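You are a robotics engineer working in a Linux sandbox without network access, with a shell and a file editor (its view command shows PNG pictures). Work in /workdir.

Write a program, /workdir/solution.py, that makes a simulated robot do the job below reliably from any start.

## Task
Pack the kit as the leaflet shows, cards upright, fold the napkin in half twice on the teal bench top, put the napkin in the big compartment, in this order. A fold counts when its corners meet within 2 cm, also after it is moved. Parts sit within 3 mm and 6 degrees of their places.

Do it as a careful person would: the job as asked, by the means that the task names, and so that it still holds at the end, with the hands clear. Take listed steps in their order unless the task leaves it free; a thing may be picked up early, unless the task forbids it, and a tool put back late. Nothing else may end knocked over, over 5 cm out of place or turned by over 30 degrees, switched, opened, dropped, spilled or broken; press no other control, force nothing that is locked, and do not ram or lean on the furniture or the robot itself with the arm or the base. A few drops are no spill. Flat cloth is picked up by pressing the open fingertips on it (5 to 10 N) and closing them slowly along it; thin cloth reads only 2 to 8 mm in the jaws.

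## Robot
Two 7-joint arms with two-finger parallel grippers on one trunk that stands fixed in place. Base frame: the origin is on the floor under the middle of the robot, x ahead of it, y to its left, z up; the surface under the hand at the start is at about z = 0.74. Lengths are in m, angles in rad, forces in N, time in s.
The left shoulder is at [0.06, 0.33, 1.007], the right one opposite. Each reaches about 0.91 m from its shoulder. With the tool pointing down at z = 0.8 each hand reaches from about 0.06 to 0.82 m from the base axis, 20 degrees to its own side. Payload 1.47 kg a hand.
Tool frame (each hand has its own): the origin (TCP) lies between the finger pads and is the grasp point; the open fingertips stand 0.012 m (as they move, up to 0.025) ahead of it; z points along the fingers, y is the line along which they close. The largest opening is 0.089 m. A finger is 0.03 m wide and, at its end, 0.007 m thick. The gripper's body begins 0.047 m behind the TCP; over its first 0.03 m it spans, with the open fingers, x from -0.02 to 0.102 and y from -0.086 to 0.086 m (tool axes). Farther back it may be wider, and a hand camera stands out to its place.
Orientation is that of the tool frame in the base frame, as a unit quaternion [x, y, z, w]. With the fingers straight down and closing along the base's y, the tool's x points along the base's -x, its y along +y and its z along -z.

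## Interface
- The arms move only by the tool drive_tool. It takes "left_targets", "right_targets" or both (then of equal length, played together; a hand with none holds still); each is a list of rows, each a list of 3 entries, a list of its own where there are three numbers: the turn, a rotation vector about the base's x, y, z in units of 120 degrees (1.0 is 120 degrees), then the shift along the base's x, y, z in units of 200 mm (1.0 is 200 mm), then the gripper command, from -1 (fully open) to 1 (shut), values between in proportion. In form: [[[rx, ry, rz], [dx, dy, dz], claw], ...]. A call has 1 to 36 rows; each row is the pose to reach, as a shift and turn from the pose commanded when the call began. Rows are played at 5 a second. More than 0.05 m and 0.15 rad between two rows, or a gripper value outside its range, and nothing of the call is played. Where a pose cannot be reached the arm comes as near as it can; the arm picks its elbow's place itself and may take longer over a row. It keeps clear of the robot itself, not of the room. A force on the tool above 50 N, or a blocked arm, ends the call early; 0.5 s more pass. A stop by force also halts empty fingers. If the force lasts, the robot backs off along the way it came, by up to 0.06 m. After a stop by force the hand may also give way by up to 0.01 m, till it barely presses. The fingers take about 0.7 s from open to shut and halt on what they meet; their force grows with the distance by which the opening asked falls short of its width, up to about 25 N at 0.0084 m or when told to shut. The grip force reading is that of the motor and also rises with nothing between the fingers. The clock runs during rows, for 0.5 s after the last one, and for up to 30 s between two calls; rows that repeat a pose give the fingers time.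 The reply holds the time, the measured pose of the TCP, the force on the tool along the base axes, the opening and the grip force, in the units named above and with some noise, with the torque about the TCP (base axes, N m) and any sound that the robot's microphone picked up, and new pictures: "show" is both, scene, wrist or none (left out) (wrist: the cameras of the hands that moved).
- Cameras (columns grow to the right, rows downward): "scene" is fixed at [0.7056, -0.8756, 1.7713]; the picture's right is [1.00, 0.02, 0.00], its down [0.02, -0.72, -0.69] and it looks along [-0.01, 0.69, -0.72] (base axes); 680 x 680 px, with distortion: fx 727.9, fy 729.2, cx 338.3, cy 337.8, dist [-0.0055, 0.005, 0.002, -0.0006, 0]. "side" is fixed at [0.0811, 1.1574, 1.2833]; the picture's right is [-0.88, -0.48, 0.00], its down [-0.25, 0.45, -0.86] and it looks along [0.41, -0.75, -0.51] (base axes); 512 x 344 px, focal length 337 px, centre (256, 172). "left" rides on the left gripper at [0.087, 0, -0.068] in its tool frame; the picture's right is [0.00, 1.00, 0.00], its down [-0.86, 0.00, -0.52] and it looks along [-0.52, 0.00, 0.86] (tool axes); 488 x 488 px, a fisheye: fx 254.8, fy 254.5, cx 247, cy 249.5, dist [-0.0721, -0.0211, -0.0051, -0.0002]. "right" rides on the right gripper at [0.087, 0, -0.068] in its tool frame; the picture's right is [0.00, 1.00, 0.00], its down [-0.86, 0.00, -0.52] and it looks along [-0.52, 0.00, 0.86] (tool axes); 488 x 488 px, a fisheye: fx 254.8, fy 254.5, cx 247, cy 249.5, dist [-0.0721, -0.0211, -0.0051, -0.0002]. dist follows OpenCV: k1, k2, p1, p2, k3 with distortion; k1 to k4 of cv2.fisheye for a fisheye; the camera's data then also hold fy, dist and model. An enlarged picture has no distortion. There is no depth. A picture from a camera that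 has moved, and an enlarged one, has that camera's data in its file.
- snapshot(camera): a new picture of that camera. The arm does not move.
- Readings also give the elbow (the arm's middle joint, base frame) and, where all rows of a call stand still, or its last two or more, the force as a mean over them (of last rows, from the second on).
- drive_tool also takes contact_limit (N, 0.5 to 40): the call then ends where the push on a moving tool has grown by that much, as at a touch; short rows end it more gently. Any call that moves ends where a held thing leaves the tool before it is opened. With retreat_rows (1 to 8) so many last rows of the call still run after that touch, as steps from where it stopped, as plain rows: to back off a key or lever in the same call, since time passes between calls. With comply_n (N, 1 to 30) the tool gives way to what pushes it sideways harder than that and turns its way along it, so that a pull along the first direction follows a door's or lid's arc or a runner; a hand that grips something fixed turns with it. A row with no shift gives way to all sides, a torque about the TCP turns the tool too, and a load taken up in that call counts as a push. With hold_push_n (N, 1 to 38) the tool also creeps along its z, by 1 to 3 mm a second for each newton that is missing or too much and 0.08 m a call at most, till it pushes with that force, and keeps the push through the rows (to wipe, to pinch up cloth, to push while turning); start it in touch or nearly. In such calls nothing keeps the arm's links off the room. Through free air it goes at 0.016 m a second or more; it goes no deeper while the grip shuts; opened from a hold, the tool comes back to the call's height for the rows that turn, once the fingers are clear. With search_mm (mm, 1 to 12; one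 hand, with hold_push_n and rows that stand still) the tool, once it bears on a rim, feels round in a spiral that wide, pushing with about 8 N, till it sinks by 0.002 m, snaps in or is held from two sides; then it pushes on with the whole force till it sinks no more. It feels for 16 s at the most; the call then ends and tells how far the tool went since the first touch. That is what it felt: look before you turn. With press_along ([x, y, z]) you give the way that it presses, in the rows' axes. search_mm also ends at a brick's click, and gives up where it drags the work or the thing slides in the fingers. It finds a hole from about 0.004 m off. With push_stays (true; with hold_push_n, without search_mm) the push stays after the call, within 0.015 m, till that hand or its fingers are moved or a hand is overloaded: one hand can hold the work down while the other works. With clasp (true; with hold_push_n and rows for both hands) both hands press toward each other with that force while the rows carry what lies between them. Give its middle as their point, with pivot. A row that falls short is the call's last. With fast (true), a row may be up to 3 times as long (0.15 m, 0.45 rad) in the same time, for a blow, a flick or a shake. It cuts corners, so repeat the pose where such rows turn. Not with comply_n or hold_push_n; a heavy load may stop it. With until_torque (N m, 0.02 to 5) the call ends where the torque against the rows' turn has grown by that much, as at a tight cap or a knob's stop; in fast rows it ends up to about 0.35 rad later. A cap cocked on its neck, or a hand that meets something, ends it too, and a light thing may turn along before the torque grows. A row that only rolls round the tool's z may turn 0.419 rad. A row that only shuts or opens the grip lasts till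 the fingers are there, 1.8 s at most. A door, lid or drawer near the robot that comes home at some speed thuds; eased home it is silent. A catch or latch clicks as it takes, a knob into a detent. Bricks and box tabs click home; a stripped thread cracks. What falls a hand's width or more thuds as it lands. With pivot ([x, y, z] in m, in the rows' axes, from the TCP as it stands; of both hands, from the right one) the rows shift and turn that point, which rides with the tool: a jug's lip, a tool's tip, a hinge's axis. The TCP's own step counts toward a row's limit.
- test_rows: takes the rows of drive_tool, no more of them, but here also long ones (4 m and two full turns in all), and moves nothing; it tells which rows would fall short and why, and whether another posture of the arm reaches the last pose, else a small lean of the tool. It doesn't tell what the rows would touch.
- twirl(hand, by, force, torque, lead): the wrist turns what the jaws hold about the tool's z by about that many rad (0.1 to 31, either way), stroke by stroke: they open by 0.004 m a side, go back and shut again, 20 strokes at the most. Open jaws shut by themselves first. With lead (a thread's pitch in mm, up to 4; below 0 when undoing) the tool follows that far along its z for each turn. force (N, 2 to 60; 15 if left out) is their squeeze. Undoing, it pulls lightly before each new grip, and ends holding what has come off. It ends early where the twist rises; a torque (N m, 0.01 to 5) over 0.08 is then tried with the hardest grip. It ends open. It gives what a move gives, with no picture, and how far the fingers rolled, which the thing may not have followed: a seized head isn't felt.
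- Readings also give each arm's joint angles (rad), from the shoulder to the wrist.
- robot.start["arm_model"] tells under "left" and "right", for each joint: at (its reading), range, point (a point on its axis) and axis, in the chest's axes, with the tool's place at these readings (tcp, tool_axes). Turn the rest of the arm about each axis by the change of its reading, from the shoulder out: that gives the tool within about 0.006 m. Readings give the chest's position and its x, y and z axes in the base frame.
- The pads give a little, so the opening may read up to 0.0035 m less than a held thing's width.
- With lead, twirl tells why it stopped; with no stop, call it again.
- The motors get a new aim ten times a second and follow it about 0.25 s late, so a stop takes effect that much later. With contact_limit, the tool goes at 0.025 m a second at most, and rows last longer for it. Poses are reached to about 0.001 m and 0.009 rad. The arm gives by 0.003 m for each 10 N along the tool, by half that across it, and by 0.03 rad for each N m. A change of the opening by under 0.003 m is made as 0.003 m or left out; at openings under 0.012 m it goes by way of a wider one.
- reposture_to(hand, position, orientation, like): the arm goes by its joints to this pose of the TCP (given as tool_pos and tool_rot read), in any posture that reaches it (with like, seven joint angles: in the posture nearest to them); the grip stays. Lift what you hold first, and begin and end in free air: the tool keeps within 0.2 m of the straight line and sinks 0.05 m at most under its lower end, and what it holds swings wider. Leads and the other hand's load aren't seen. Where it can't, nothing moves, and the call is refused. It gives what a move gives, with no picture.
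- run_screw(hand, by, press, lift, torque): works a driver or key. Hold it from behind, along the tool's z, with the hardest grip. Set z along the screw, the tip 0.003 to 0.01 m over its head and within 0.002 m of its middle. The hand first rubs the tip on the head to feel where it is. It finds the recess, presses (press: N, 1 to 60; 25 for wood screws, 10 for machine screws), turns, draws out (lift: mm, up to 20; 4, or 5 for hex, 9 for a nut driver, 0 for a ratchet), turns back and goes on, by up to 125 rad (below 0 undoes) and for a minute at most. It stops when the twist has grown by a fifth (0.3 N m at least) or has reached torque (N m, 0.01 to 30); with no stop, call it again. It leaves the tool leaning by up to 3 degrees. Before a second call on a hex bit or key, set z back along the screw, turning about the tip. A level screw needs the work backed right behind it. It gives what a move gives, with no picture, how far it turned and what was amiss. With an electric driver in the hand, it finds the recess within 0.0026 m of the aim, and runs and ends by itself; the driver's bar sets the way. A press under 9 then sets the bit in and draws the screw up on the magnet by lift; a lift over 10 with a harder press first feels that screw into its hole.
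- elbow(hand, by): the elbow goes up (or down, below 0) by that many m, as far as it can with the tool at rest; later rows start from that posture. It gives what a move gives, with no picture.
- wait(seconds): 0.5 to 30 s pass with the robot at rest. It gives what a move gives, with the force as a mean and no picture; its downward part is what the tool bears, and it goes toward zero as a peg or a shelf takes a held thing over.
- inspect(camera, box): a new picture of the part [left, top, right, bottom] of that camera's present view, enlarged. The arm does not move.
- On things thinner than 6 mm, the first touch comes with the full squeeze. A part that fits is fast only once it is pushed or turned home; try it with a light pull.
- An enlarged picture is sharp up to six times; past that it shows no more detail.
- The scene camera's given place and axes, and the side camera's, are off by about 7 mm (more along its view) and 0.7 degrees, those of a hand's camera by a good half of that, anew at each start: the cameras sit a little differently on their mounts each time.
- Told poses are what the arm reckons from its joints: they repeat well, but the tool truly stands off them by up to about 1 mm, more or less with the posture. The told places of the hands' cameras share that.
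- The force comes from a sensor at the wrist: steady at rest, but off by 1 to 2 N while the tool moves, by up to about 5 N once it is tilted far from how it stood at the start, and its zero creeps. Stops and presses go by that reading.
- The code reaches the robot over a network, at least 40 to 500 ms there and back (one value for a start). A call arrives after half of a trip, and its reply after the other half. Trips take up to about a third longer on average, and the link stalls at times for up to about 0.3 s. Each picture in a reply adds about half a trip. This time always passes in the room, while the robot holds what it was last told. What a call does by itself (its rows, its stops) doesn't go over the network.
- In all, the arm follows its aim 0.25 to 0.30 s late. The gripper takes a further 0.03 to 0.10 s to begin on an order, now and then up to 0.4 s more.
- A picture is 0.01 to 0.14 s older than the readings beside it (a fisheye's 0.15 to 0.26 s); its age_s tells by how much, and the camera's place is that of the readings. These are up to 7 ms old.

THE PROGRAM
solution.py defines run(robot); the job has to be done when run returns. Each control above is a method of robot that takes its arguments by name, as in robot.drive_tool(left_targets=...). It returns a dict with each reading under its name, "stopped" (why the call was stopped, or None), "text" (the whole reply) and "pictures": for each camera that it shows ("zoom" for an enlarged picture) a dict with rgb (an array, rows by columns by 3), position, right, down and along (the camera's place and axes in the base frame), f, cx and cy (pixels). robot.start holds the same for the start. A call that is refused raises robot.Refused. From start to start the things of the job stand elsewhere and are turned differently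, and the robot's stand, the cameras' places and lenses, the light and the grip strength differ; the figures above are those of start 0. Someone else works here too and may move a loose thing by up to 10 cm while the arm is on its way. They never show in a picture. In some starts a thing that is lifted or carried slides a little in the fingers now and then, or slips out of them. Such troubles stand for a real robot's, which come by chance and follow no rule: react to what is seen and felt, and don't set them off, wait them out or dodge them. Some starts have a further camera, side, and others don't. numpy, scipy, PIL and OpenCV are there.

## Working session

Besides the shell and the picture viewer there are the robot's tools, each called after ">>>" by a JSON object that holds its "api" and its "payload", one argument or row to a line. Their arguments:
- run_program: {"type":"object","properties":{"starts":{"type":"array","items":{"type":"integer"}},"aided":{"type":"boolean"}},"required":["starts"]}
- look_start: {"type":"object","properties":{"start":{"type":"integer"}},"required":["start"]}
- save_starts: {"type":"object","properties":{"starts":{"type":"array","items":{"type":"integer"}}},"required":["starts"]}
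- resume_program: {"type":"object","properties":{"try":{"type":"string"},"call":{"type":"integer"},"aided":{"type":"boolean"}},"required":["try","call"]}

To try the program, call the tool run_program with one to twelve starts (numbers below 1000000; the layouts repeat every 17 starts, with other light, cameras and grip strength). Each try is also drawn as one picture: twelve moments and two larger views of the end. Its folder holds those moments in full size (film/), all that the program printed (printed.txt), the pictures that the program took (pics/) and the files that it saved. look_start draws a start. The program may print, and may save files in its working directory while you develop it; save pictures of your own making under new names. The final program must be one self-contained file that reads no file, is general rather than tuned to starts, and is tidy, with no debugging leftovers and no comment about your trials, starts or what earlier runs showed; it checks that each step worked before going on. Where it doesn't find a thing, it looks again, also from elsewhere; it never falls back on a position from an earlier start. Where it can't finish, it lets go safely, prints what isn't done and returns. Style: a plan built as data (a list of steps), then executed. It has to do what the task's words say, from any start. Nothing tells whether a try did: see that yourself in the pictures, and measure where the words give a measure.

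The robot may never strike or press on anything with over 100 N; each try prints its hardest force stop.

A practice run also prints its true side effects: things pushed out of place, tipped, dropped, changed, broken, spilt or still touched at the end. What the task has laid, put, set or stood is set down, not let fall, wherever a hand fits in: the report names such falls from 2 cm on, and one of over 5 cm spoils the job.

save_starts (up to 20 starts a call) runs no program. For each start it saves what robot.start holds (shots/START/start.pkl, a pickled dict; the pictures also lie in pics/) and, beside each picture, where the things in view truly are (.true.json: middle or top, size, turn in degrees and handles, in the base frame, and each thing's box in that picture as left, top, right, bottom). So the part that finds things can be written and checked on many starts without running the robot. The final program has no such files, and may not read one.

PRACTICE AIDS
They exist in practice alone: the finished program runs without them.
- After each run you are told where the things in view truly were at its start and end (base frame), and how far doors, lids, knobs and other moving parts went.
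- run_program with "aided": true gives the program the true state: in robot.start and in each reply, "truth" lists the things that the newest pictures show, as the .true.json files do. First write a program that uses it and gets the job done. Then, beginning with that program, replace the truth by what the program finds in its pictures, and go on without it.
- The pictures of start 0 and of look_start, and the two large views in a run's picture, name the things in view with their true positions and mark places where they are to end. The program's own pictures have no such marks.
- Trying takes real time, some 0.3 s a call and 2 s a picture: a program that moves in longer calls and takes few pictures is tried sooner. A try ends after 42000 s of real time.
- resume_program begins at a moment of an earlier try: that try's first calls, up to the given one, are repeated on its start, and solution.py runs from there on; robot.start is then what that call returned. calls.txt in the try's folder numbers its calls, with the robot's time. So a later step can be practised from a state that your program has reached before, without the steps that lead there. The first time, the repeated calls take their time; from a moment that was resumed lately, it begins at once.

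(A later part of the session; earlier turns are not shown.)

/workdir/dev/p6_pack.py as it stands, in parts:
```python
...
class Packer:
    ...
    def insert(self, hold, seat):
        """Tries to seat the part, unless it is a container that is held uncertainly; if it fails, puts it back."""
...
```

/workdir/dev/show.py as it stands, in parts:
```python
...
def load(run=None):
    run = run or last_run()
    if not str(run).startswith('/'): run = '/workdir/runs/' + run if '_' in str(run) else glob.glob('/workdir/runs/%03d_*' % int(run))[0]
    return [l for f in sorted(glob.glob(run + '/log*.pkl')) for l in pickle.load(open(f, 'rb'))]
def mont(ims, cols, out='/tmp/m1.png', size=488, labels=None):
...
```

>>> {"api": "run_program", "payload": {
  "starts": [137,138,139,140,141,142,143,144],
  "aided": true
}}

```text
start 137: the program ran to its end; ended at 628 s after 383 calls; force stops 0; side effects: none; picture: runs/115_start137/film.png
truly, at the start (base frame, m): gift box middle [0.61, -0.001, 0.758], turned -91.0 degrees; dill seed jar middle [0.83, -0.345, 0.773], turned 126.0 degrees; mustard seed jar middle [0.333, -0.166, 0.773], turned 85.0 degrees; chilli flake jar middle [0.607, -0.228, 0.773], turned -103.0 degrees; peppercorn jar middle [0.505, -0.236, 0.773], turned 97.0 degrees; garlic bulb middle [0.425, -0.362, 0.766], turned -34.0 degrees; salt pot middle [0.545, -0.326, 0.769], turned -143.0 degrees; vinegar bottle middle [0.655, -0.311, 0.793], turned 87.0 degrees; wooden tamper middle [0.759, -0.345, 0.785], turned -44.0 degrees; box divider middle [0.639, -0.154, 0.767], turned 0.0 degrees; gift card middle [0.809, -0.154, 0.773], turned 0.0 degrees; kit price ticket middle [0.71, -0.23, 0.769], turned -117.0 degrees;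 napkin middle [0.607, 0.375, 0.742], its own corners [[0.41, 0.469, 0.741], [0.513, 0.181, 0.741], [0.805, 0.278, 0.741], [0.699, 0.575, 0.741]], 92% lying open; teal bench top top [0.613, 0.14, 0.74], turned -90.0 degrees; big compartment top [0.554, -0.001, 0.746], turned -91.0 degrees; cup tread middle [0.488, -0.76, 0.746], turned -90.0 degrees
truly, at the end (base frame, m): gift box middle [0.61, -0.001, 0.758], turned -91.0 degrees; dill seed jar middle [0.83, -0.345, 0.773], turned 126.0 degrees; mustard seed jar middle [0.333, -0.166, 0.773], turned 85.0 degrees; chilli flake jar middle [0.607, -0.228, 0.773], turned -103.0 degrees; peppercorn jar middle [0.505, -0.236, 0.773], turned 97.0 degrees; garlic bulb middle [0.425, -0.362, 0.766], turned -34.0 degrees; salt pot middle [0.545, -0.326, 0.769], turned -143.0 degrees; vinegar bottle middle [0.655, -0.311, 0.793], turned 87.0 degrees; wooden tamper middle [0.759, -0.345, 0.785], turned -44.0 degrees; box divider middle [0.639, -0.154, 0.767], turned 0.0 degrees; gift card middle [0.809, -0.154, 0.773], turned 0.0 degrees; kit price ticket middle [0.71, -0.23, 0.769], turned -117.0 degrees; napkin middle [0.575, -0.03, 0.751], its own corners [[0.511, 0.043, 0.747], [0.498, 0.041, 0.747], [0.525, 0.049, 0.747], [0.51, 0.039, 0.748]], 24% lying open; teal bench top top [0.613, 0.14, 0.74], turned -90.0 degrees; big compartment top [0.554, -0.001, 0.746], turned -91.0 degrees; cup tread middle [0.488, -0.76, 0.746], turned -90.0 degrees

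start 138: the program ran to its end; ended at 608 s after 385 calls; force stops 0; side effects: none; picture: runs/115_start138/film.png
truly, at the start (base frame, m): gift box middle [0.568, 0.052, 0.758], turned -92.0 degrees; dill seed jar middle [0.302, -0.126, 0.773], turned 165.0 degrees; mustard seed jar middle [0.623, -0.242, 0.773], turned 55.0 degrees; chilli flake jar middle [0.612, -0.331, 0.773], turned 174.0 degrees; peppercorn jar middle [0.555, -0.254, 0.773], turned 91.0 degrees; garlic bulb middle [0.38, -0.127, 0.766], turned 72.0 degrees; salt pot middle [0.54, -0.164, 0.769], turned -179.0 degrees; vinegar bottle middle [0.884, -0.172, 0.793], turned -49.0 degrees; wooden tamper middle [0.701, -0.195, 0.785], turned 160.0 degrees; box divider middle [0.595, -0.109, 0.767], turned -1.0 degrees; gift card middle [0.765, -0.112, 0.773], turned -1.0 degrees; kit price ticket middle [0.794, -0.246, 0.769], turned -89.0 degrees; napkin middle [0.586, 0.447, 0.742], its own corners [[0.391, 0.543, 0.741], [0.49, 0.254, 0.741], [0.783, 0.348, 0.741], [0.68, 0.645, 0.741]], 93% lying open; teal bench top top [0.613, 0.19, 0.74], turned -90.0 degrees; big compartment top [0.512, 0.054, 0.746], turned -92.0 degrees; cup tread middle [0.488, -0.71, 0.746], turned -90.0 degrees
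truly, at the end (base frame, m): gift box middle [0.57, 0.064, 0.758], turned -94.0 degrees; dill seed jar middle [0.302, -0.126, 0.773], turned 165.0 degrees; mustard seed jar middle [0.623, -0.242, 0.773], turned 55.0 degrees; chilli flake jar middle [0.612, -0.331, 0.773], turned 174.0 degrees; peppercorn jar middle [0.555, -0.254, 0.773], turned 91.0 degrees; garlic bulb middle [0.38, -0.127, 0.766], turned 72.0 degrees; salt pot middle [0.54, -0.164, 0.769], turned -179.0 degrees; vinegar bottle middle [0.884, -0.172, 0.793], turned -49.0 degrees; wooden tamper middle [0.701, -0.195, 0.785], turned 160.0 degrees; box divider middle [0.595, -0.109, 0.767], turned -1.0 degrees; gift card middle [0.765, -0.112, 0.773], turned -1.0 degrees; kit price ticket middle [0.794, -0.246, 0.769], turned -89.0 degrees; napkin middle [0.488, 0.091, 0.753], its own corners [[0.419, 0.158, 0.746], [0.426, 0.162, 0.756], [0.427, 0.161, 0.754], [0.43, 0.164, 0.753]], 21% lying open; teal bench top top [0.613, 0.19, 0.74], turned -90.0 degrees; big compartment top [0.514, 0.069, 0.746], turned -94.0 degrees; cup tread middle [0.488, -0.71, 0.746], turned -90.0 degrees
TROUBLE see that it lies folded in the compartment the napkin does not lie flat in the big compartment

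start 139: the program ran to its end; ended at 755 s after 390 calls; force stops 0; side effects: none; picture: runs/115_start139/film.png
truly, at the start (base frame, m): gift box middle [0.51, -0.079, 0.758], turned -89.0 degrees; dill seed jar middle [0.599, -0.325, 0.773], turned 15.0 degrees; mustard seed jar middle [0.759, -0.476, 0.773], turned -62.0 degrees; chilli flake jar middle [0.596, -0.38, 0.773], turned 160.0 degrees; peppercorn jar middle [0.459, -0.283, 0.773], turned -54.0 degrees; garlic bulb middle [0.688, -0.356, 0.766], turned -167.0 degrees; salt pot middle [0.444, -0.487, 0.769], turned 60.0 degrees; vinegar bottle middle [0.577, -0.496, 0.793], turned 111.0 degrees; wooden tamper middle [0.905, -0.324, 0.785], turned 159.0 degrees; box divider middle [0.629, -0.26, 0.767], turned 1.0 degrees; gift card middle [0.799, -0.258, 0.773], turned 1.0 degrees; kit price ticket middle [0.759, -0.338, 0.769], turned -105.0 degrees; napkin middle [0.637, 0.262, 0.742], its own corners [[0.471, 0.403, 0.741], [0.497, 0.098, 0.741], [0.803, 0.117, 0.741], [0.777, 0.431, 0.741]], 93% lying open; teal bench top top [0.613, 0.04, 0.74], turned -90.0 degrees; big compartment top [0.454, -0.081, 0.746], turned -89.0 degrees; cup tread middle [0.488, -0.86, 0.746], turned -90.0 degrees
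truly, at the end (base frame, m): gift box middle [0.51, -0.079, 0.758], turned -89.0 degrees; dill seed jar middle [0.599, -0.325, 0.773], turned 15.0 degrees; mustard seed jar middle [0.759, -0.476, 0.773], turned -62.0 degrees; chilli flake jar middle [0.596, -0.38, 0.773], turned 160.0 degrees; peppercorn jar middle [0.459, -0.283, 0.773], turned -54.0 degrees; garlic bulb middle [0.688, -0.356, 0.766], turned -167.0 degrees; salt pot middle [0.444, -0.487, 0.769], turned 60.0 degrees; vinegar bottle middle [0.577, -0.496, 0.793], turned 111.0 degrees; wooden tamper middle [0.905, -0.324, 0.785], turned 159.0 degrees; box divider middle [0.629, -0.26, 0.767], turned 1.0 degrees; gift card middle [0.799, -0.258, 0.773], turned 1.0 degrees; kit price ticket middle [0.759, -0.338, 0.769], turned -105.0 degrees; napkin middle [0.443, -0.079, 0.751], its own corners [[0.374, -0.01, 0.747], [0.37, -0.013, 0.749], [0.361, -0.016, 0.748], [0.361, -0.017, 0.747]], 24% lying open; teal bench top top [0.613, 0.04, 0.74], turned -90.0 degrees; big compartment top [0.454, -0.081, 0.746], turned -89.0 degrees; cup tread middle [0.488, -0.86, 0.746], turned -90.0 degrees

start 140: the program ran to its end; ended at 580 s after 364 calls; force stops 0; side effects: none; picture: runs/115_start140/film.png
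truly, at the start (base frame, m): gift box middle [0.631, -0.161, 0.758], turned -90.0 degrees; dill seed jar middle [0.597, -0.43, 0.773], turned 55.0 degrees; mustard seed jar middle [0.303, -0.295, 0.773], turned -2.0 degrees; chilli flake jar middle [0.916, -0.206, 0.773], turned -141.0 degrees; peppercorn jar middle [0.402, -0.322, 0.773], turned 72.0 degrees; garlic bulb middle [0.419, -0.427, 0.766], turned -168.0 degrees; salt pot middle [0.703, -0.442, 0.769], turned 52.0 degrees; vinegar bottle middle [0.656, -0.549, 0.793], turned -92.0 degrees; wooden tamper middle [0.495, -0.56, 0.785], turned 176.0 degrees; box divider middle [0.576, -0.321, 0.767], turned 1.0 degrees; gift card middle [0.746, -0.319, 0.773], turned 1.0 degrees; kit price ticket middle [0.822, -0.39, 0.769], turned -72.0 degrees; napkin middle [0.563, 0.199, 0.742], its own corners [[0.405, 0.349, 0.741], [0.414, 0.043, 0.741], [0.721, 0.045, 0.741], [0.712, 0.36, 0.741]], 92% lying open; teal bench top top [0.613, -0.01, 0.74], turned -90.0 degrees; big compartment top [0.575, -0.161, 0.746], turned -90.0 degrees; divider rack middle [0.631, -0.321, 0.748], turned 1.0 degrees
truly, at the end (base frame, m): gift box middle [0.631, -0.161, 0.758], turned -90.0 degrees; dill seed jar middle [0.597, -0.43, 0.773], turned 55.0 degrees; mustard seed jar middle [0.303, -0.295, 0.773], turned -2.0 degrees; chilli flake jar middle [0.916, -0.206, 0.773], turned -141.0 degrees; peppercorn jar middle [0.402, -0.322, 0.773], turned 72.0 degrees; garlic bulb middle [0.419, -0.427, 0.766], turned -168.0 degrees; salt pot middle [0.703, -0.442, 0.769], turned 52.0 degrees; vinegar bottle middle [0.656, -0.549, 0.793], turned -92.0 degrees; wooden tamper middle [0.495, -0.56, 0.785], turned 176.0 degrees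; box divider middle [0.576, -0.321, 0.767], turned 1.0 degrees; gift card middle [0.746, -0.319, 0.773], turned 1.0 degrees; kit price ticket middle [0.822, -0.39, 0.769], turned -72.0 degrees; napkin middle [0.58, -0.152, 0.751], its own corners [[0.516, -0.074, 0.747], [0.52, -0.071, 0.75], [0.515, -0.074, 0.751], [0.516, -0.077, 0.748]], 24% lying open; teal bench top top [0.613, -0.01, 0.74], turned -90.0 degrees; big compartment top [0.575, -0.161, 0.746], turned -90.0 degrees; cup tread middle [0.488, -0.91, 0.746], turned -90.0 degrees

start 141: the program ran to its end; ended at 748 s after 384 calls; force stops 0; side effects: none; picture: runs/115_start141/film.png
truly, at the start (base frame, m): gift box middle [0.574, -0.039, 0.758], turned -84.0 degrees; dill seed jar middle [0.405, -0.261, 0.773], turned 38.0 degrees; mustard seed jar middle [0.468, -0.295, 0.773], turned 16.0 degrees; chilli flake jar middle [0.883, -0.318, 0.773], turned -31.0 degrees; peppercorn jar middle [0.678, -0.428, 0.773], turned 133.0 degrees; garlic bulb middle [0.609, -0.289, 0.766], turned -140.0 degrees; salt pot middle [0.714, -0.364, 0.769], turned -67.0 degrees; vinegar bottle middle [0.514, -0.371, 0.793], turned 132.0 degrees; wooden tamper middle [0.534, -0.297, 0.785], turned -97.0 degrees; box divider middle [0.569, -0.213, 0.767], turned 2.0 degrees; gift card middle [0.739, -0.208, 0.773], turned 2.0 degrees; kit price ticket middle [0.818, -0.291, 0.769], turned -69.0 degrees; napkin middle [0.607, 0.343, 0.742], its own corners [[0.428, 0.467, 0.741], [0.483, 0.167, 0.741], [0.787, 0.216, 0.741], [0.729, 0.525, 0.741]], 92% lying open; teal bench top top [0.613, 0.09, 0.74], turned -90.0 degrees; big compartment top [0.518, -0.044, 0.746], turned -84.0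 degrees; cup tread middle [0.488, -0.81, 0.746], turned -90.0 degrees
truly, at the end (base frame, m): gift box middle [0.574, -0.039, 0.758], turned -84.0 degrees; dill seed jar middle [0.405, -0.261, 0.773], turned 38.0 degrees; mustard seed jar middle [0.468, -0.295, 0.773], turned 16.0 degrees; chilli flake jar middle [0.883, -0.318, 0.773], turned -31.0 degrees; peppercorn jar middle [0.678, -0.428, 0.773], turned 133.0 degrees; garlic bulb middle [0.609, -0.289, 0.766], turned -140.0 degrees; salt pot middle [0.714, -0.364, 0.769], turned -67.0 degrees; vinegar bottle middle [0.514, -0.371, 0.793], turned 132.0 degrees; wooden tamper middle [0.534, -0.297, 0.785], turned -97.0 degrees; box divider middle [0.569, -0.213, 0.767], turned 2.0 degrees; gift card middle [0.739, -0.208, 0.773], turned 2.0 degrees; kit price ticket middle [0.818, -0.291, 0.769], turned -69.0 degrees; napkin middle [0.502, -0.057, 0.751], its own corners [[0.416, 0.0, 0.747], [0.418, -0.002, 0.749], [0.412, -0.007, 0.749], [0.412, -0.007, 0.747]], 25% lying open; teal bench top top [0.613, 0.09, 0.74], turned -90.0 degrees; big compartment top [0.518, -0.044, 0.746], turned -84.0 degrees; cup tread middle [0.488, -0.81, 0.746], turned -90.0 degrees

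start 142: the program ran to its end; ended at 726 s after 384 calls; force stops 0; side effects: none; picture: runs/115_start142/film.png
truly, at the start (base frame, m): gift box middle [0.583, -0.058, 0.758], turned -88.0 degrees; dill seed jar middle [0.415, -0.346, 0.773], turned 85.0 degrees; mustard seed jar middle [0.558, -0.281, 0.773], turned 135.0 degrees; chilli flake jar middle [0.852, -0.201, 0.773], turned -104.0 degrees; peppercorn jar middle [0.643, -0.349, 0.773], turned 100.0 degrees; garlic bulb middle [0.716, -0.377, 0.766], turned 59.0 degrees; salt pot middle [0.292, -0.299, 0.769], turned -120.0 degrees; vinegar bottle middle [0.54, -0.346, 0.793], turned -172.0 degrees; wooden tamper middle [0.341, -0.135, 0.785], turned 136.0 degrees; box divider middle [0.584, -0.217, 0.767], turned 0.0 degrees; gift card middle [0.754, -0.216, 0.773], turned 0.0 degrees; kit price ticket middle [0.841, -0.297, 0.769], turned -97.0 degrees; napkin middle [0.631, 0.345, 0.742], its own corners [[0.456, 0.475, 0.741], [0.501, 0.172, 0.741], [0.806, 0.211, 0.741], [0.759, 0.523, 0.741]], 92% lying open; teal bench top top [0.613, 0.09, 0.74], turned -90.0 degrees; big compartment top [0.527, -0.06, 0.746], turned -88.0 degrees; divider rack middle [0.639, -0.217, 0.748], turned 0.0 degrees
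truly, at the end (base frame, m): gift box middle [0.583, -0.058, 0.758], turned -88.0 degrees; dill seed jar middle [0.415, -0.346, 0.773], turned 85.0 degrees; mustard seed jar middle [0.558, -0.281, 0.773], turned 135.0 degrees; chilli flake jar middle [0.852, -0.201, 0.773], turned -104.0 degrees; peppercorn jar middle [0.643, -0.349, 0.773], turned 100.0 degrees; garlic bulb middle [0.716, -0.377, 0.766], turned 59.0 degrees; salt pot middle [0.292, -0.299, 0.769], turned -120.0 degrees; vinegar bottle middle [0.54, -0.346, 0.793], turned -172.0 degrees; wooden tamper middle [0.341, -0.135, 0.785], turned 136.0 degrees; box divider middle [0.584, -0.217, 0.767], turned 0.0 degrees; gift card middle [0.754, -0.216, 0.773], turned 0.0 degrees; kit price ticket middle [0.841, -0.297, 0.769], turned -97.0 degrees; napkin middle [0.514, -0.077, 0.751], its own corners [[0.431, -0.026, 0.747], [0.424, -0.034, 0.75], [0.424, -0.026, 0.749], [0.428, -0.031, 0.747]], 24% lying open; teal bench top top [0.613, 0.09, 0.74], turned -90.0 degrees; big compartment top [0.527, -0.06, 0.746], turned -88.0 degrees; cup tread middle [0.488, -0.81, 0.746], turned -90.0 degrees

start 143: the program ran to its end; ended at 758 s after 386 calls; force stops 0; side effects: none; picture: runs/115_start143/film.png
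truly, at the start (base frame, m): gift box middle [0.615, -0.036, 0.758], turned -93.0 degrees; dill seed jar middle [0.425, -0.27, 0.773], turned 75.0 degrees; mustard seed jar middle [0.622, -0.28, 0.773], turned -47.0 degrees; chilli flake jar middle [0.569, -0.386, 0.773], turned -154.0 degrees; peppercorn jar middle [0.343, -0.272, 0.773], turned -38.0 degrees; garlic bulb middle [0.344, -0.366, 0.766], turned 99.0 degrees; salt pot middle [0.73, -0.449, 0.769], turned -83.0 degrees; vinegar bottle middle [0.682, -0.278, 0.793], turned -2.0 degrees; wooden tamper middle [0.843, -0.338, 0.785], turned 63.0 degrees; box divider middle [0.632, -0.208, 0.767], turned -4.0 degrees; gift card middle [0.802, -0.219, 0.773], turned -4.0 degrees; kit price ticket middle [0.739, -0.362, 0.769], turned -92.0 degrees; napkin middle [0.626, 0.312, 0.742], its own corners [[0.454, 0.445, 0.741], [0.493, 0.142, 0.741], [0.799, 0.175, 0.741], [0.758, 0.488, 0.741]], 93% lying open; teal bench top top [0.613, 0.09, 0.74], turned -90.0 degrees; big compartment top [0.559, -0.033, 0.746], turned -93.0 degrees; cup tread middle [0.488, -0.81, 0.746], turned -90.0 degrees
truly, at the end (base frame, m): gift box middle [0.615, -0.036, 0.758], turned -93.0 degrees; dill seed jar middle [0.425, -0.27, 0.773], turned 75.0 degrees; mustard seed jar middle [0.622, -0.28, 0.773], turned -47.0 degrees; chilli flake jar middle [0.569, -0.386, 0.773], turned -154.0 degrees; peppercorn jar middle [0.343, -0.272, 0.773], turned -38.0 degrees; garlic bulb middle [0.344, -0.366, 0.766], turned 99.0 degrees; salt pot middle [0.73, -0.449, 0.769], turned -83.0 degrees; vinegar bottle middle [0.682, -0.278, 0.793], turned -2.0 degrees; wooden tamper middle [0.843, -0.338, 0.785], turned 63.0 degrees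; box divider middle [0.632, -0.208, 0.767], turned -4.0 degrees; gift card middle [0.802, -0.219, 0.773], turned -4.0 degrees; kit price ticket middle [0.739, -0.362, 0.769], turned -92.0 degrees; napkin middle [0.554, -0.04, 0.75], its own corners [[0.494, 0.042, 0.747], [0.498, 0.041, 0.751], [0.489, 0.043, 0.753], [0.491, 0.041, 0.747]], 25% lying open; teal bench top top [0.613, 0.09, 0.74], turned -90.0 degrees; big compartment top [0.559, -0.033, 0.746], turned -93.0 degrees; cup tread middle [0.488, -0.81, 0.746], turned -90.0 degrees

start 144: the program ran to its end; ended at 609 s after 379 calls; force stops 0; side effects: none; picture: runs/115_start144/film.png
truly, at the start (base frame, m): gift box middle [0.64, -0.07, 0.758], turned -89.0 degrees; dill seed jar middle [0.586, -0.343, 0.773], turned -137.0 degrees; mustard seed jar middle [0.695, -0.336, 0.773], turned -77.0 degrees; chilli flake jar middle [0.517, -0.428, 0.773], turned 149.0 degrees; peppercorn jar middle [0.58, -0.509, 0.773], turned 19.0 degrees; garlic bulb middle [0.849, -0.426, 0.766], turned -35.0 degrees; salt pot middle [0.871, -0.324, 0.769], turned -84.0 degrees; vinegar bottle middle [0.4, -0.348, 0.793], turned -82.0 degrees; wooden tamper middle [0.448, -0.475, 0.785], turned 58.0 degrees; box divider middle [0.522, -0.263, 0.767], turned -5.0 degrees; gift card middle [0.691, -0.277, 0.773], turned -5.0 degrees; kit price ticket middle [0.741, -0.407, 0.769], turned -68.0 degrees; napkin middle [0.591, 0.266, 0.742], its own corners [[0.431, 0.414, 0.741], [0.444, 0.108, 0.741], [0.751, 0.115, 0.741], [0.738, 0.429, 0.741]], 93% lying open; teal bench top top [0.613, 0.04, 0.74], turned -90.0 degrees; big compartment top [0.584, -0.071, 0.746], turned -89.0 degrees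; cup tread middle [0.488, -0.86, 0.746], turned -90.0 degrees
truly, at the end (base frame, m): gift box middle [0.64, -0.07, 0.758], turned -89.0 degrees; dill seed jar middle [0.586, -0.343, 0.773], turned -137.0 degrees; mustard seed jar middle [0.695, -0.336, 0.773], turned -77.0 degrees; chilli flake jar middle [0.517, -0.428, 0.773], turned 149.0 degrees; peppercorn jar middle [0.58, -0.509, 0.773], turned 19.0 degrees; garlic bulb middle [0.849, -0.426, 0.766], turned -35.0 degrees; salt pot middle [0.871, -0.324, 0.769], turned -84.0 degrees; vinegar bottle middle [0.4, -0.348, 0.793], turned -82.0 degrees; wooden tamper middle [0.448, -0.475, 0.785], turned 58.0 degrees; box divider middle [0.522, -0.263, 0.767], turned -5.0 degrees; gift card middle [0.691, -0.277, 0.773], turned -5.0 degrees; kit price ticket middle [0.741, -0.407, 0.769], turned -68.0 degrees; napkin middle [0.581, -0.088, 0.751], its own corners [[0.501, -0.028, 0.747], [0.491, -0.035, 0.75], [0.493, -0.035, 0.749], [0.498, -0.033, 0.747]], 24% lying open; teal bench top top [0.613, 0.04, 0.74], turned -90.0 degrees; big compartment top [0.584, -0.071, 0.746], turned -89.0 degrees; cup tread middle [0.488, -0.86, 0.746], turned -90.0 degrees
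```

```bash
cd /workdir; for d in runs/115_start*; do echo $d | cut -c15-; grep -h " W \|BIAS\|TROUBLE\|== put\|STOP" $d/said.txt | cut -c5-130 | sed 's/^== put.*/put/; s/^W //; s/ from / /; s/ moved / > /'; done
```

```text
137
BIAS -2.00
2 o30 f6 t0 w40 [[-13,-25,-23],[-10,-22,-18]] by [-12,-12] > [[-11,-8,-7,-6],[-12,-6,-6,-6]] MAX 26
2 o20 f6 t6 w40 [[-11,-21,-19],[-4,-16,-11]] by [-12,-12] > [[-14,-10,-8,-10],[-13,-12,-13,-12]] MAX 23
put
1 o20 f6 t6 w52 [[6,-8,-7],[2,-11,-7]] by [-12,-12] > [[-12,-5,-4,-4],[-11,-7,-7,-7]] MAX 18
1 o30 f6 t0 w40 [[13,0,1],[6,-7,-3]] by [-6,-11] > [[-6,2,0,1],[-11,-7,-6,-6]] MAX 23
1 o20 f9 t6 w40 [[22,6,8],[8,-2,1]] by [0,-5] > [[4,2,5,4],[-3,-4,-4,-4]] MAX 21
1 o20 f9 t6 w40 [[20,7,8],[7,-4,0]] by [1,-7] > [[4,5,3,3],[-3,-2,-3,-3]] MAX 22
1 o20 f9 t6 w40 [[21,6,7],[9,-3,1]] by [-1,-7] > [[1,2,4,4],[-7,-6,-6,-6]] MAX 24
1 o20 f6 t6 w40 [[22,9,10],[9,-3,1]] by [3,-6] > [[5,7,7,7],[-3,-4,-3,-3]] MAX 25
1 o20 f6 t6 w40 [[24,11,12],[9,-2,2]] by [6,-5] > [[6,7,7,7],[-3,-3,-3,-3]] MAX 26
1 o20 f4 t6 w40 [[24,12,13],[10,-1,2]] by [7,-5] > [[8,11,8,8],[-1,-2,-1,0]] MAX 29
1 o20 f9 t6 w40 [[27,12,13],[10,-1,4]] by [6,-3] > [[7,7,7,7],[1,-1,0,-1]] MAX 28
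138
BIAS 2.50
1 o20 f6 t6 w40 [[-7,0,1],[-5,1,4]] by [5,7] > [[7,3,2,2],[7,4,3,3]] MAX 14
1 o30 f6 t0 w40 [[-10,-5,-3],[-9,-3,0]] by [-1,3] > [[2,2,2,2],[2,1,1,1]] MAX 14
put
1 o20 f9 t6 w40 [[2,4,5],[-1,4,6]] by [12,12] > [[0,-1,-2,-6],[10,9,9,4]] MAX 5
1 o20 f9 t6 w40 [[1,2,-1],[-2,3,0]] by [12,12] > [[6,7,7,6],[12,13,12,12]] MAX 5
1 o20 f4 t6 w40 [[2,3,-1],[-1,3,0]] by [-12,-12] > [[-14,-13,-9,-12],[-12,-11,-10,-9]] MAX 10
1 o20 f4 t6 w40 [[3,8,1],[0,5,3]] by [6,6] > [[4,3,0,-3],[5,5,4,2]] MAX 11
1 o30 f6 t0 w40 [[2,4,-6],[0,4,0]] by [-3,3] > [[-5,-6,-7,-6],[2,1,0,-2]] MAX 11
1 o30 f6 t0 w40 [[1,2,-7],[-1,2,-4]] by [-5,-1] > [[-7,-6,-6,-5],[-3,-3,-3,-2]] MAX 9
1 o30 f6 t0 w40 [[2,3,-5],[-1,2,-3]] by [-3,0] > [[-6,-7,-6,-1],[-2,-2,-2,0]] MAX 4
1 o20 f4 t6 w40 [[1,3,0],[-1,2,-1]] by [12,12] > [[10,11,12,3],[13,13,13,8]] MAX 15
1 o20 f9 t6 w40 [[2,5,-7],[-1,2,-7]] by [-3,-3] > [[0,-1,-1,0],[-3,-3,-3,0]] MAX 14
TROUBLE the napkin does not lie flat in the big compartment
139
BIAS 2.50
1 o30 f6 t0 w40 [[-14,-12,-9],[-2,-5,0]] by [-10,-3] > [[-9,-8,-1,-1],[-5,-4,-2,-2]] MAX 13
1 o20 f6 t6 w40 [[-13,-4,0],[-2,-3,2]] by [4,1] > [[5,6,2,2],[2,2,0,1]] MAX 12
put
1 o20 f6 t6 w52 [[-6,-4,-3],[-1,1,6]] by [-12,-12] > [[-12,-8,-8,-7],[-14,-13,-12,-12]] MAX 10
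1 o30 f6 t0 w40 [[-2,0,3],[1,4,9]] by [3,10] > [[2,-8,-5,-4],[9,5,3,4]] MAX 12
1 o20 f6 t6 w40 [[-11,-6,-3],[-3,-1,4]] by [-1,4] > [[-2,-1,-2,-1],[1,0,-1,-1]] MAX 11
1 o20 f6 t6 w40 [[-10,-6,-2],[-4,-3,2]] by [-1,1] > [[-1,-3,-4,-3],[-1,-1,-1,-1]] MAX 13
1 o20 f6 t6 w40 [[-13,-9,-4],[-4,-3,2]] by [-4,2] > [[-4,-2,-2,-1],[-1,0,-1,-1]] MAX 11
1 o20 f9 t6 w40 [[-10,-7,-1],[-3,-3,2]] by [-1,1] > [[1,3,0,1],[1,1,-1,-1]] MAX 10
1 o30 f6 t0 w40 [[-8,-9,-1],[-3,-5,0]] by [-3,-2] > [[-4,-8,-5,0],[-4,-4,-3,-1]] MAX 16
1 o20 f9 t6 w40 [[-12,-10,3],[-3,-5,3]] by [1,0] > [[1,2,1,2],[0,0,1,0]] MAX 16
1 o20 f9 t6 w40 [[-11,-10,4],[-4,-4,2]] by [1,1] > [[4,5,4,4],[-1,1,0,-1]] MAX 15
140
BIAS 2.50
1 o20 f6 t6 w52 [[-14,-2,0],[-6,0,4]] by [6,6] > [[7,16,2,1],[5,7,0,0]] MAX 9
1 o20 f6 t6 w40 [[-5,-7,-6],[-4,-5,-1]] by [-8,-3] > [[-7,-9,-3,-3],[-4,-5,-1,-2]] MAX 9
put
1 o20 f6 t6 w52 [[1,3,3],[-1,-1,2]] by [-12,-12] > [[-9,-10,0,0],[-12,-11,-9,-9]] MAX 13
1 o20 f6 t6 w40 [[0,12,12],[0,2,5]] by [12,5] > [[10,2,2,2],[3,3,3,3]] MAX 13
1 o20 f6 t6 w40 [[-8,4,4],[0,2,5]] by [11,6] > [[11,6,6,6],[7,5,4,5]] MAX 13
1 o30 f6 t0 w40 [[-13,-1,-1],[-3,-1,3]] by [5,3] > [[5,8,2,2],[4,5,2,1]] MAX 10
1 o20 f4 t6 w40 [[-10,-4,-4],[-2,-3,0]] by [-1,-2] > [[-2,1,0,0],[-1,0,-1,-1]] MAX 7
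1 o20 f6 t6 w52 [[-7,-2,-2],[-1,-3,0]] by [12,12] > [[13,10,9,9],[12,10,10,11]] MAX 10
1 o20 f6 t6 w40 [[-10,-5,-6],[-3,-6,-2]] by [-4,-4] > [[-4,-1,-1,-1],[-4,-2,-1,-2]] MAX 7
1 o20 f4 t6 w40 [[-7,-3,-3],[-2,-3,0]] by [-12,-12] > [[-12,-6,-6,-6],[-10,-9,-10,-10]] MAX 5
1 o20 f9 t6 w40 [[-1,3,3],[0,-3,0]] by [12,12] > [[13,9,6,6],[11,7,7,7]] MAX 7
141
BIAS 2.50
1 o30 f6 t0 w40 [[-13,-6,-3],[-9,0,5]] by [0,9] > [[0,1,0,0],[8,10,4,4]] MAX 13
1 o20 f6 t6 w52 [[-11,-5,-2],[-7,-4,1]] by [0,1] > [[1,2,5,0],[2,2,3,0]] MAX 12
put
1 o20 f6 t6 w52 [[-11,-8,-7],[-5,-4,-2]] by [-6,-2] > [[-8,-6,-6,-5],[-2,-2,-2,-2]] MAX 10
1 o20 f9 t6 w40 [[-9,-6,-4],[-5,-4,-2]] by [-3,-3] > [[1,-1,1,1],[-2,-2,-1,-1]] MAX 12
1 o20 f6 t6 w52 [[-11,-6,-4],[-5,-3,-1]] by [-2,-1] > [[-1,-1,-3,-3],[-2,-2,-3,-2]] MAX 12
1 o20 f6 t6 w52 [[-11,-8,-6],[-5,-4,-1]] by [-5,-2] > [[-4,-3,-3,-4],[-2,-3,-3,-2]] MAX 11
1 o20 f4 t6 w40 [[-10,-7,-6],[-5,-4,-1]] by [-5,-2] > [[-2,2,0,-1],[0,1,0,-1]] MAX 7
1 o20 f6 t6 w40 [[-6,-5,-5],[-4,-4,-2]] by [-12,-12] > [[-11,-8,-8,-3],[-12,-8,-8,-6]] MAX 6
1 o20 f6 t6 w40 [[-2,-1,3],[0,0,4]] by [-12,-12] > [[-10,-10,-8,-5],[-10,-11,-9,-9]] MAX 12
1 o20 f4 t6 w40 [[-2,0,8],[0,1,5]] by [8,5] > [[8,4,1,1],[5,4,2,3]] MAX 9
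1 o20 f6 t6 w52 [[-6,-7,1],[-1,-2,3]] by [-2,1] > [[-2,-4,-2,-4],[0,-2,-1,-1]] MAX 8
142
BIAS -2.00
1 o20 f4 t6 w40 [[-12,-14,-11],[-5,-14,-10]] by [-12,-12] > [[-12,-4,-2,-3],[-12,-7,-6,-7]] MAX 10
1 o20 f9 t6 w40 [[-4,-4,-2],[0,-9,-5]] by [-3,-12] > [[-2,-4,-2,-1],[-11,-8,-7,-7]] MAX 9
put
1 o20 f9 t6 w40 [[-9,-9,-9],[-2,-12,-9]] by [-9,-12] > [[-9,-9,-4,-3],[-13,-11,-8,-8]] MAX 9
1 o20 f6 t6 w40 [[-9,-4,-3],[0,-6,-4]] by [0,-8] > [[-1,0,-2,-2],[-7,-5,-5,-4]] MAX 8
1 o20 f6 t6 w40 [[-8,-5,-3],[2,-4,0]] by [-2,-5] > [[-1,1,0,1],[-3,-2,-2,-2]] MAX 7
1 o30 f6 t0 w40 [[-6,-4,-1],[3,-3,0]] by [-12,-12] > [[-10,-3,-2,-2],[-12,-9,-8,-8]] MAX 8
1 o20 f4 t6 w40 [[1,4,7],[6,0,4]] by [12,12] > [[9,3,2,1],[10,6,6,6]] MAX 7
1 o20 f6 t6 w52 [[-5,-3,-1],[2,-5,-1]] by [12,12] > [[12,8,7,8],[13,11,9,8]] MAX 12
1 o20 f6 t6 w40 [[-8,-7,-5],[-1,-9,-6]] by [-6,-12] > [[-6,-3,-2,-2],[-11,-9,-8,-7]] MAX 8
1 o20 f6 t6 w40 [[-6,-4,-1],[2,-5,-2]] by [-12,-12] > [[-14,-8,-7,-7],[-11,-8,-7,-7]] MAX 7
1 o20 f9 t6 w40 [[1,2,6],[6,-1,3]] by [-12,-12] > [[-6,-5,-4,-4],[-13,-11,-10,-9]] MAX 11
143
BIAS -2.00
1 o30 f6 t0 w40 [[-10,-10,-4],[-6,-10,-5]] by [-6,-9] > [[-4,1,1,1],[-8,-3,-3,-3]] MAX 7
1 o20 f6 t6 w52 [[-5,-4,1],[-1,-5,0]] by [12,12] > [[11,7,7,7],[12,10,10,9]] MAX 11
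put
1 o30 f6 t0 w40 [[-10,-10,-8],[-4,-8,-6]] by [-9,-9] > [[-7,0,-1,-1],[-6,-3,-2,-2]] MAX 6
1 o20 f6 t6 w40 [[-4,-3,-2],[-1,-4,-1]] by [12,12] > [[11,4,4,3],[10,10,7,7]] MAX 13
1 o20 f6 t6 w40 [[-11,-10,-9],[-1,-7,-5]] by [-9,-9] > [[-6,-1,-1,1],[-6,-4,-2,-3]] MAX 7
1 o20 f9 t6 w40 [[-6,-5,-3],[1,-3,-2]] by [-12,-12] > [[-10,-9,-3,-2],[-13,-12,-11,-10]] MAX 10
1 o30 f6 t0 w40 [[-5,2,5],[3,-1,1]] by [8,-1] > [[8,4,3,2],[0,-3,-1,-1]] MAX 10
1 o20 f9 t6 w40 [[-9,-3,-1],[0,-1,1]] by [2,0] > [[5,2,1,2],[1,0,1,0]] MAX 12
1 o20 f6 t6 w52 [[-12,-7,-4],[-1,-1,0]] by [-2,0] > [[-1,1,-2,-1],[1,1,0,0]] MAX 10
1 o20 f6 t6 w40 [[-10,-8,-4],[0,-2,0]] by [-4,-2] > [[-5,-4,0,0],[-3,-1,0,0]] MAX 11
1 o20 f9 t6 w40 [[-9,-3,1],[1,1,2]] by [3,2] > [[6,6,2,1],[2,2,0,0]] MAX 9
144
BIAS -3.00
1 o20 f6 t6 w40 [[-16,-21,-18],[-11,-13,-8]] by [-12,-11] > [[-11,-7,-3,-3],[-10,-8,-7,-6]] MAX 16
1 o20 f4 t6 w40 [[-12,-13,-10],[-9,-9,-4]] by [-12,-5] > [[-6,0,-2,-3],[-4,-1,-1,-2]] MAX 10
put
1 o20 f6 t6 w40 [[-8,-8,-5],[-7,-7,-2]] by [-6,-4] > [[-7,-2,-1,-2],[-5,-2,-3,-2]] MAX 6
1 o30 f6 t0 w40 [[-4,-3,-1],[-4,-5,1]] by [12,12] > [[12,4,4,4],[12,7,6,5]] MAX 15
1 o20 f9 t6 w40 [[-11,-10,-9],[-9,-11,-6]] by [-9,-9] > [[-7,-2,-2,-2],[-8,-5,-5,-4]] MAX 9
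1 o20 f4 t6 w40 [[-7,-6,-4],[-5,-7,-1]] by [-5,-4] > [[-5,-4,-1,0],[-4,-4,-2,-2]] MAX 8
1 o20 f6 t6 w52 [[-6,-3,0],[-4,-5,1]] by [-12,-12] > [[-11,-4,-3,-3],[-12,-10,-10,-10]] MAX 10
1 o20 f4 t6 w40 [[2,6,9],[-1,-2,3]] by [11,2] > [[9,8,5,2],[1,1,1,1]] MAX 5
1 o20 f4 t6 w40 [[1,2,1],[-1,-2,3]] by [-12,-12] > [[-12,-9,-6,-4],[-10,-9,-7,-8]] MAX 10
1 o20 f9 t6 w40 [[3,7,9],[0,0,4]] by [11,3] > [[11,10,9,9],[3,3,3,2]] MAX 9
1 o20 f9 t6 w40 [[2,5,7],[1,1,4]] by [-12,-12] > [[-8,-8,-6,-4],[-11,-12,-11,-10]] MAX 13
```

```bash
cd /workdir; python3 - <<'EOF'
import sys; sys.path.insert(0, 'dev')
from show import *
ims, lab = [], []
for n, ks in ((137, (0, 2, 3, 5)), (138, (2, 3, 5, 12))):
    Z = [e for e in load(f'115_start{n}') if e['tag'] == 'z']
    ims += [Z[k]['rgb'] for k in ks]; lab += [f'{n}:{k}' for k in ks]
mont(ims, 4, size=400, labels=lab)
EOF
grep -A14 "== put" runs/115_start137/said.txt | grep "SQUARE\|pinch " | cut -c5-120
```

```text
pinch [('left', 0.0168, 0.0), ('right', 0.0176, 1.0)]
gathered SQUARE along [6,17,16] across [-1,-12,-7] MAX 21 0.15 340
pinch [('left', 0.0097, 25.4), ('right', 0.0076, 9.2)]
pinched SQUARE along [-1,9,7] across [4,-6,-2] MAX 14 0.10 351
leg SQUARE along [-2,13,13] across [4,-9,-5] MAX 20 0.10 361
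spread SQUARE along [-5,9,8] across [2,-11,-7] MAX 19 0.21 368
drawn SQUARE along [-6,8,7] across [3,-10,-7] MAX 19 0.24 376
```

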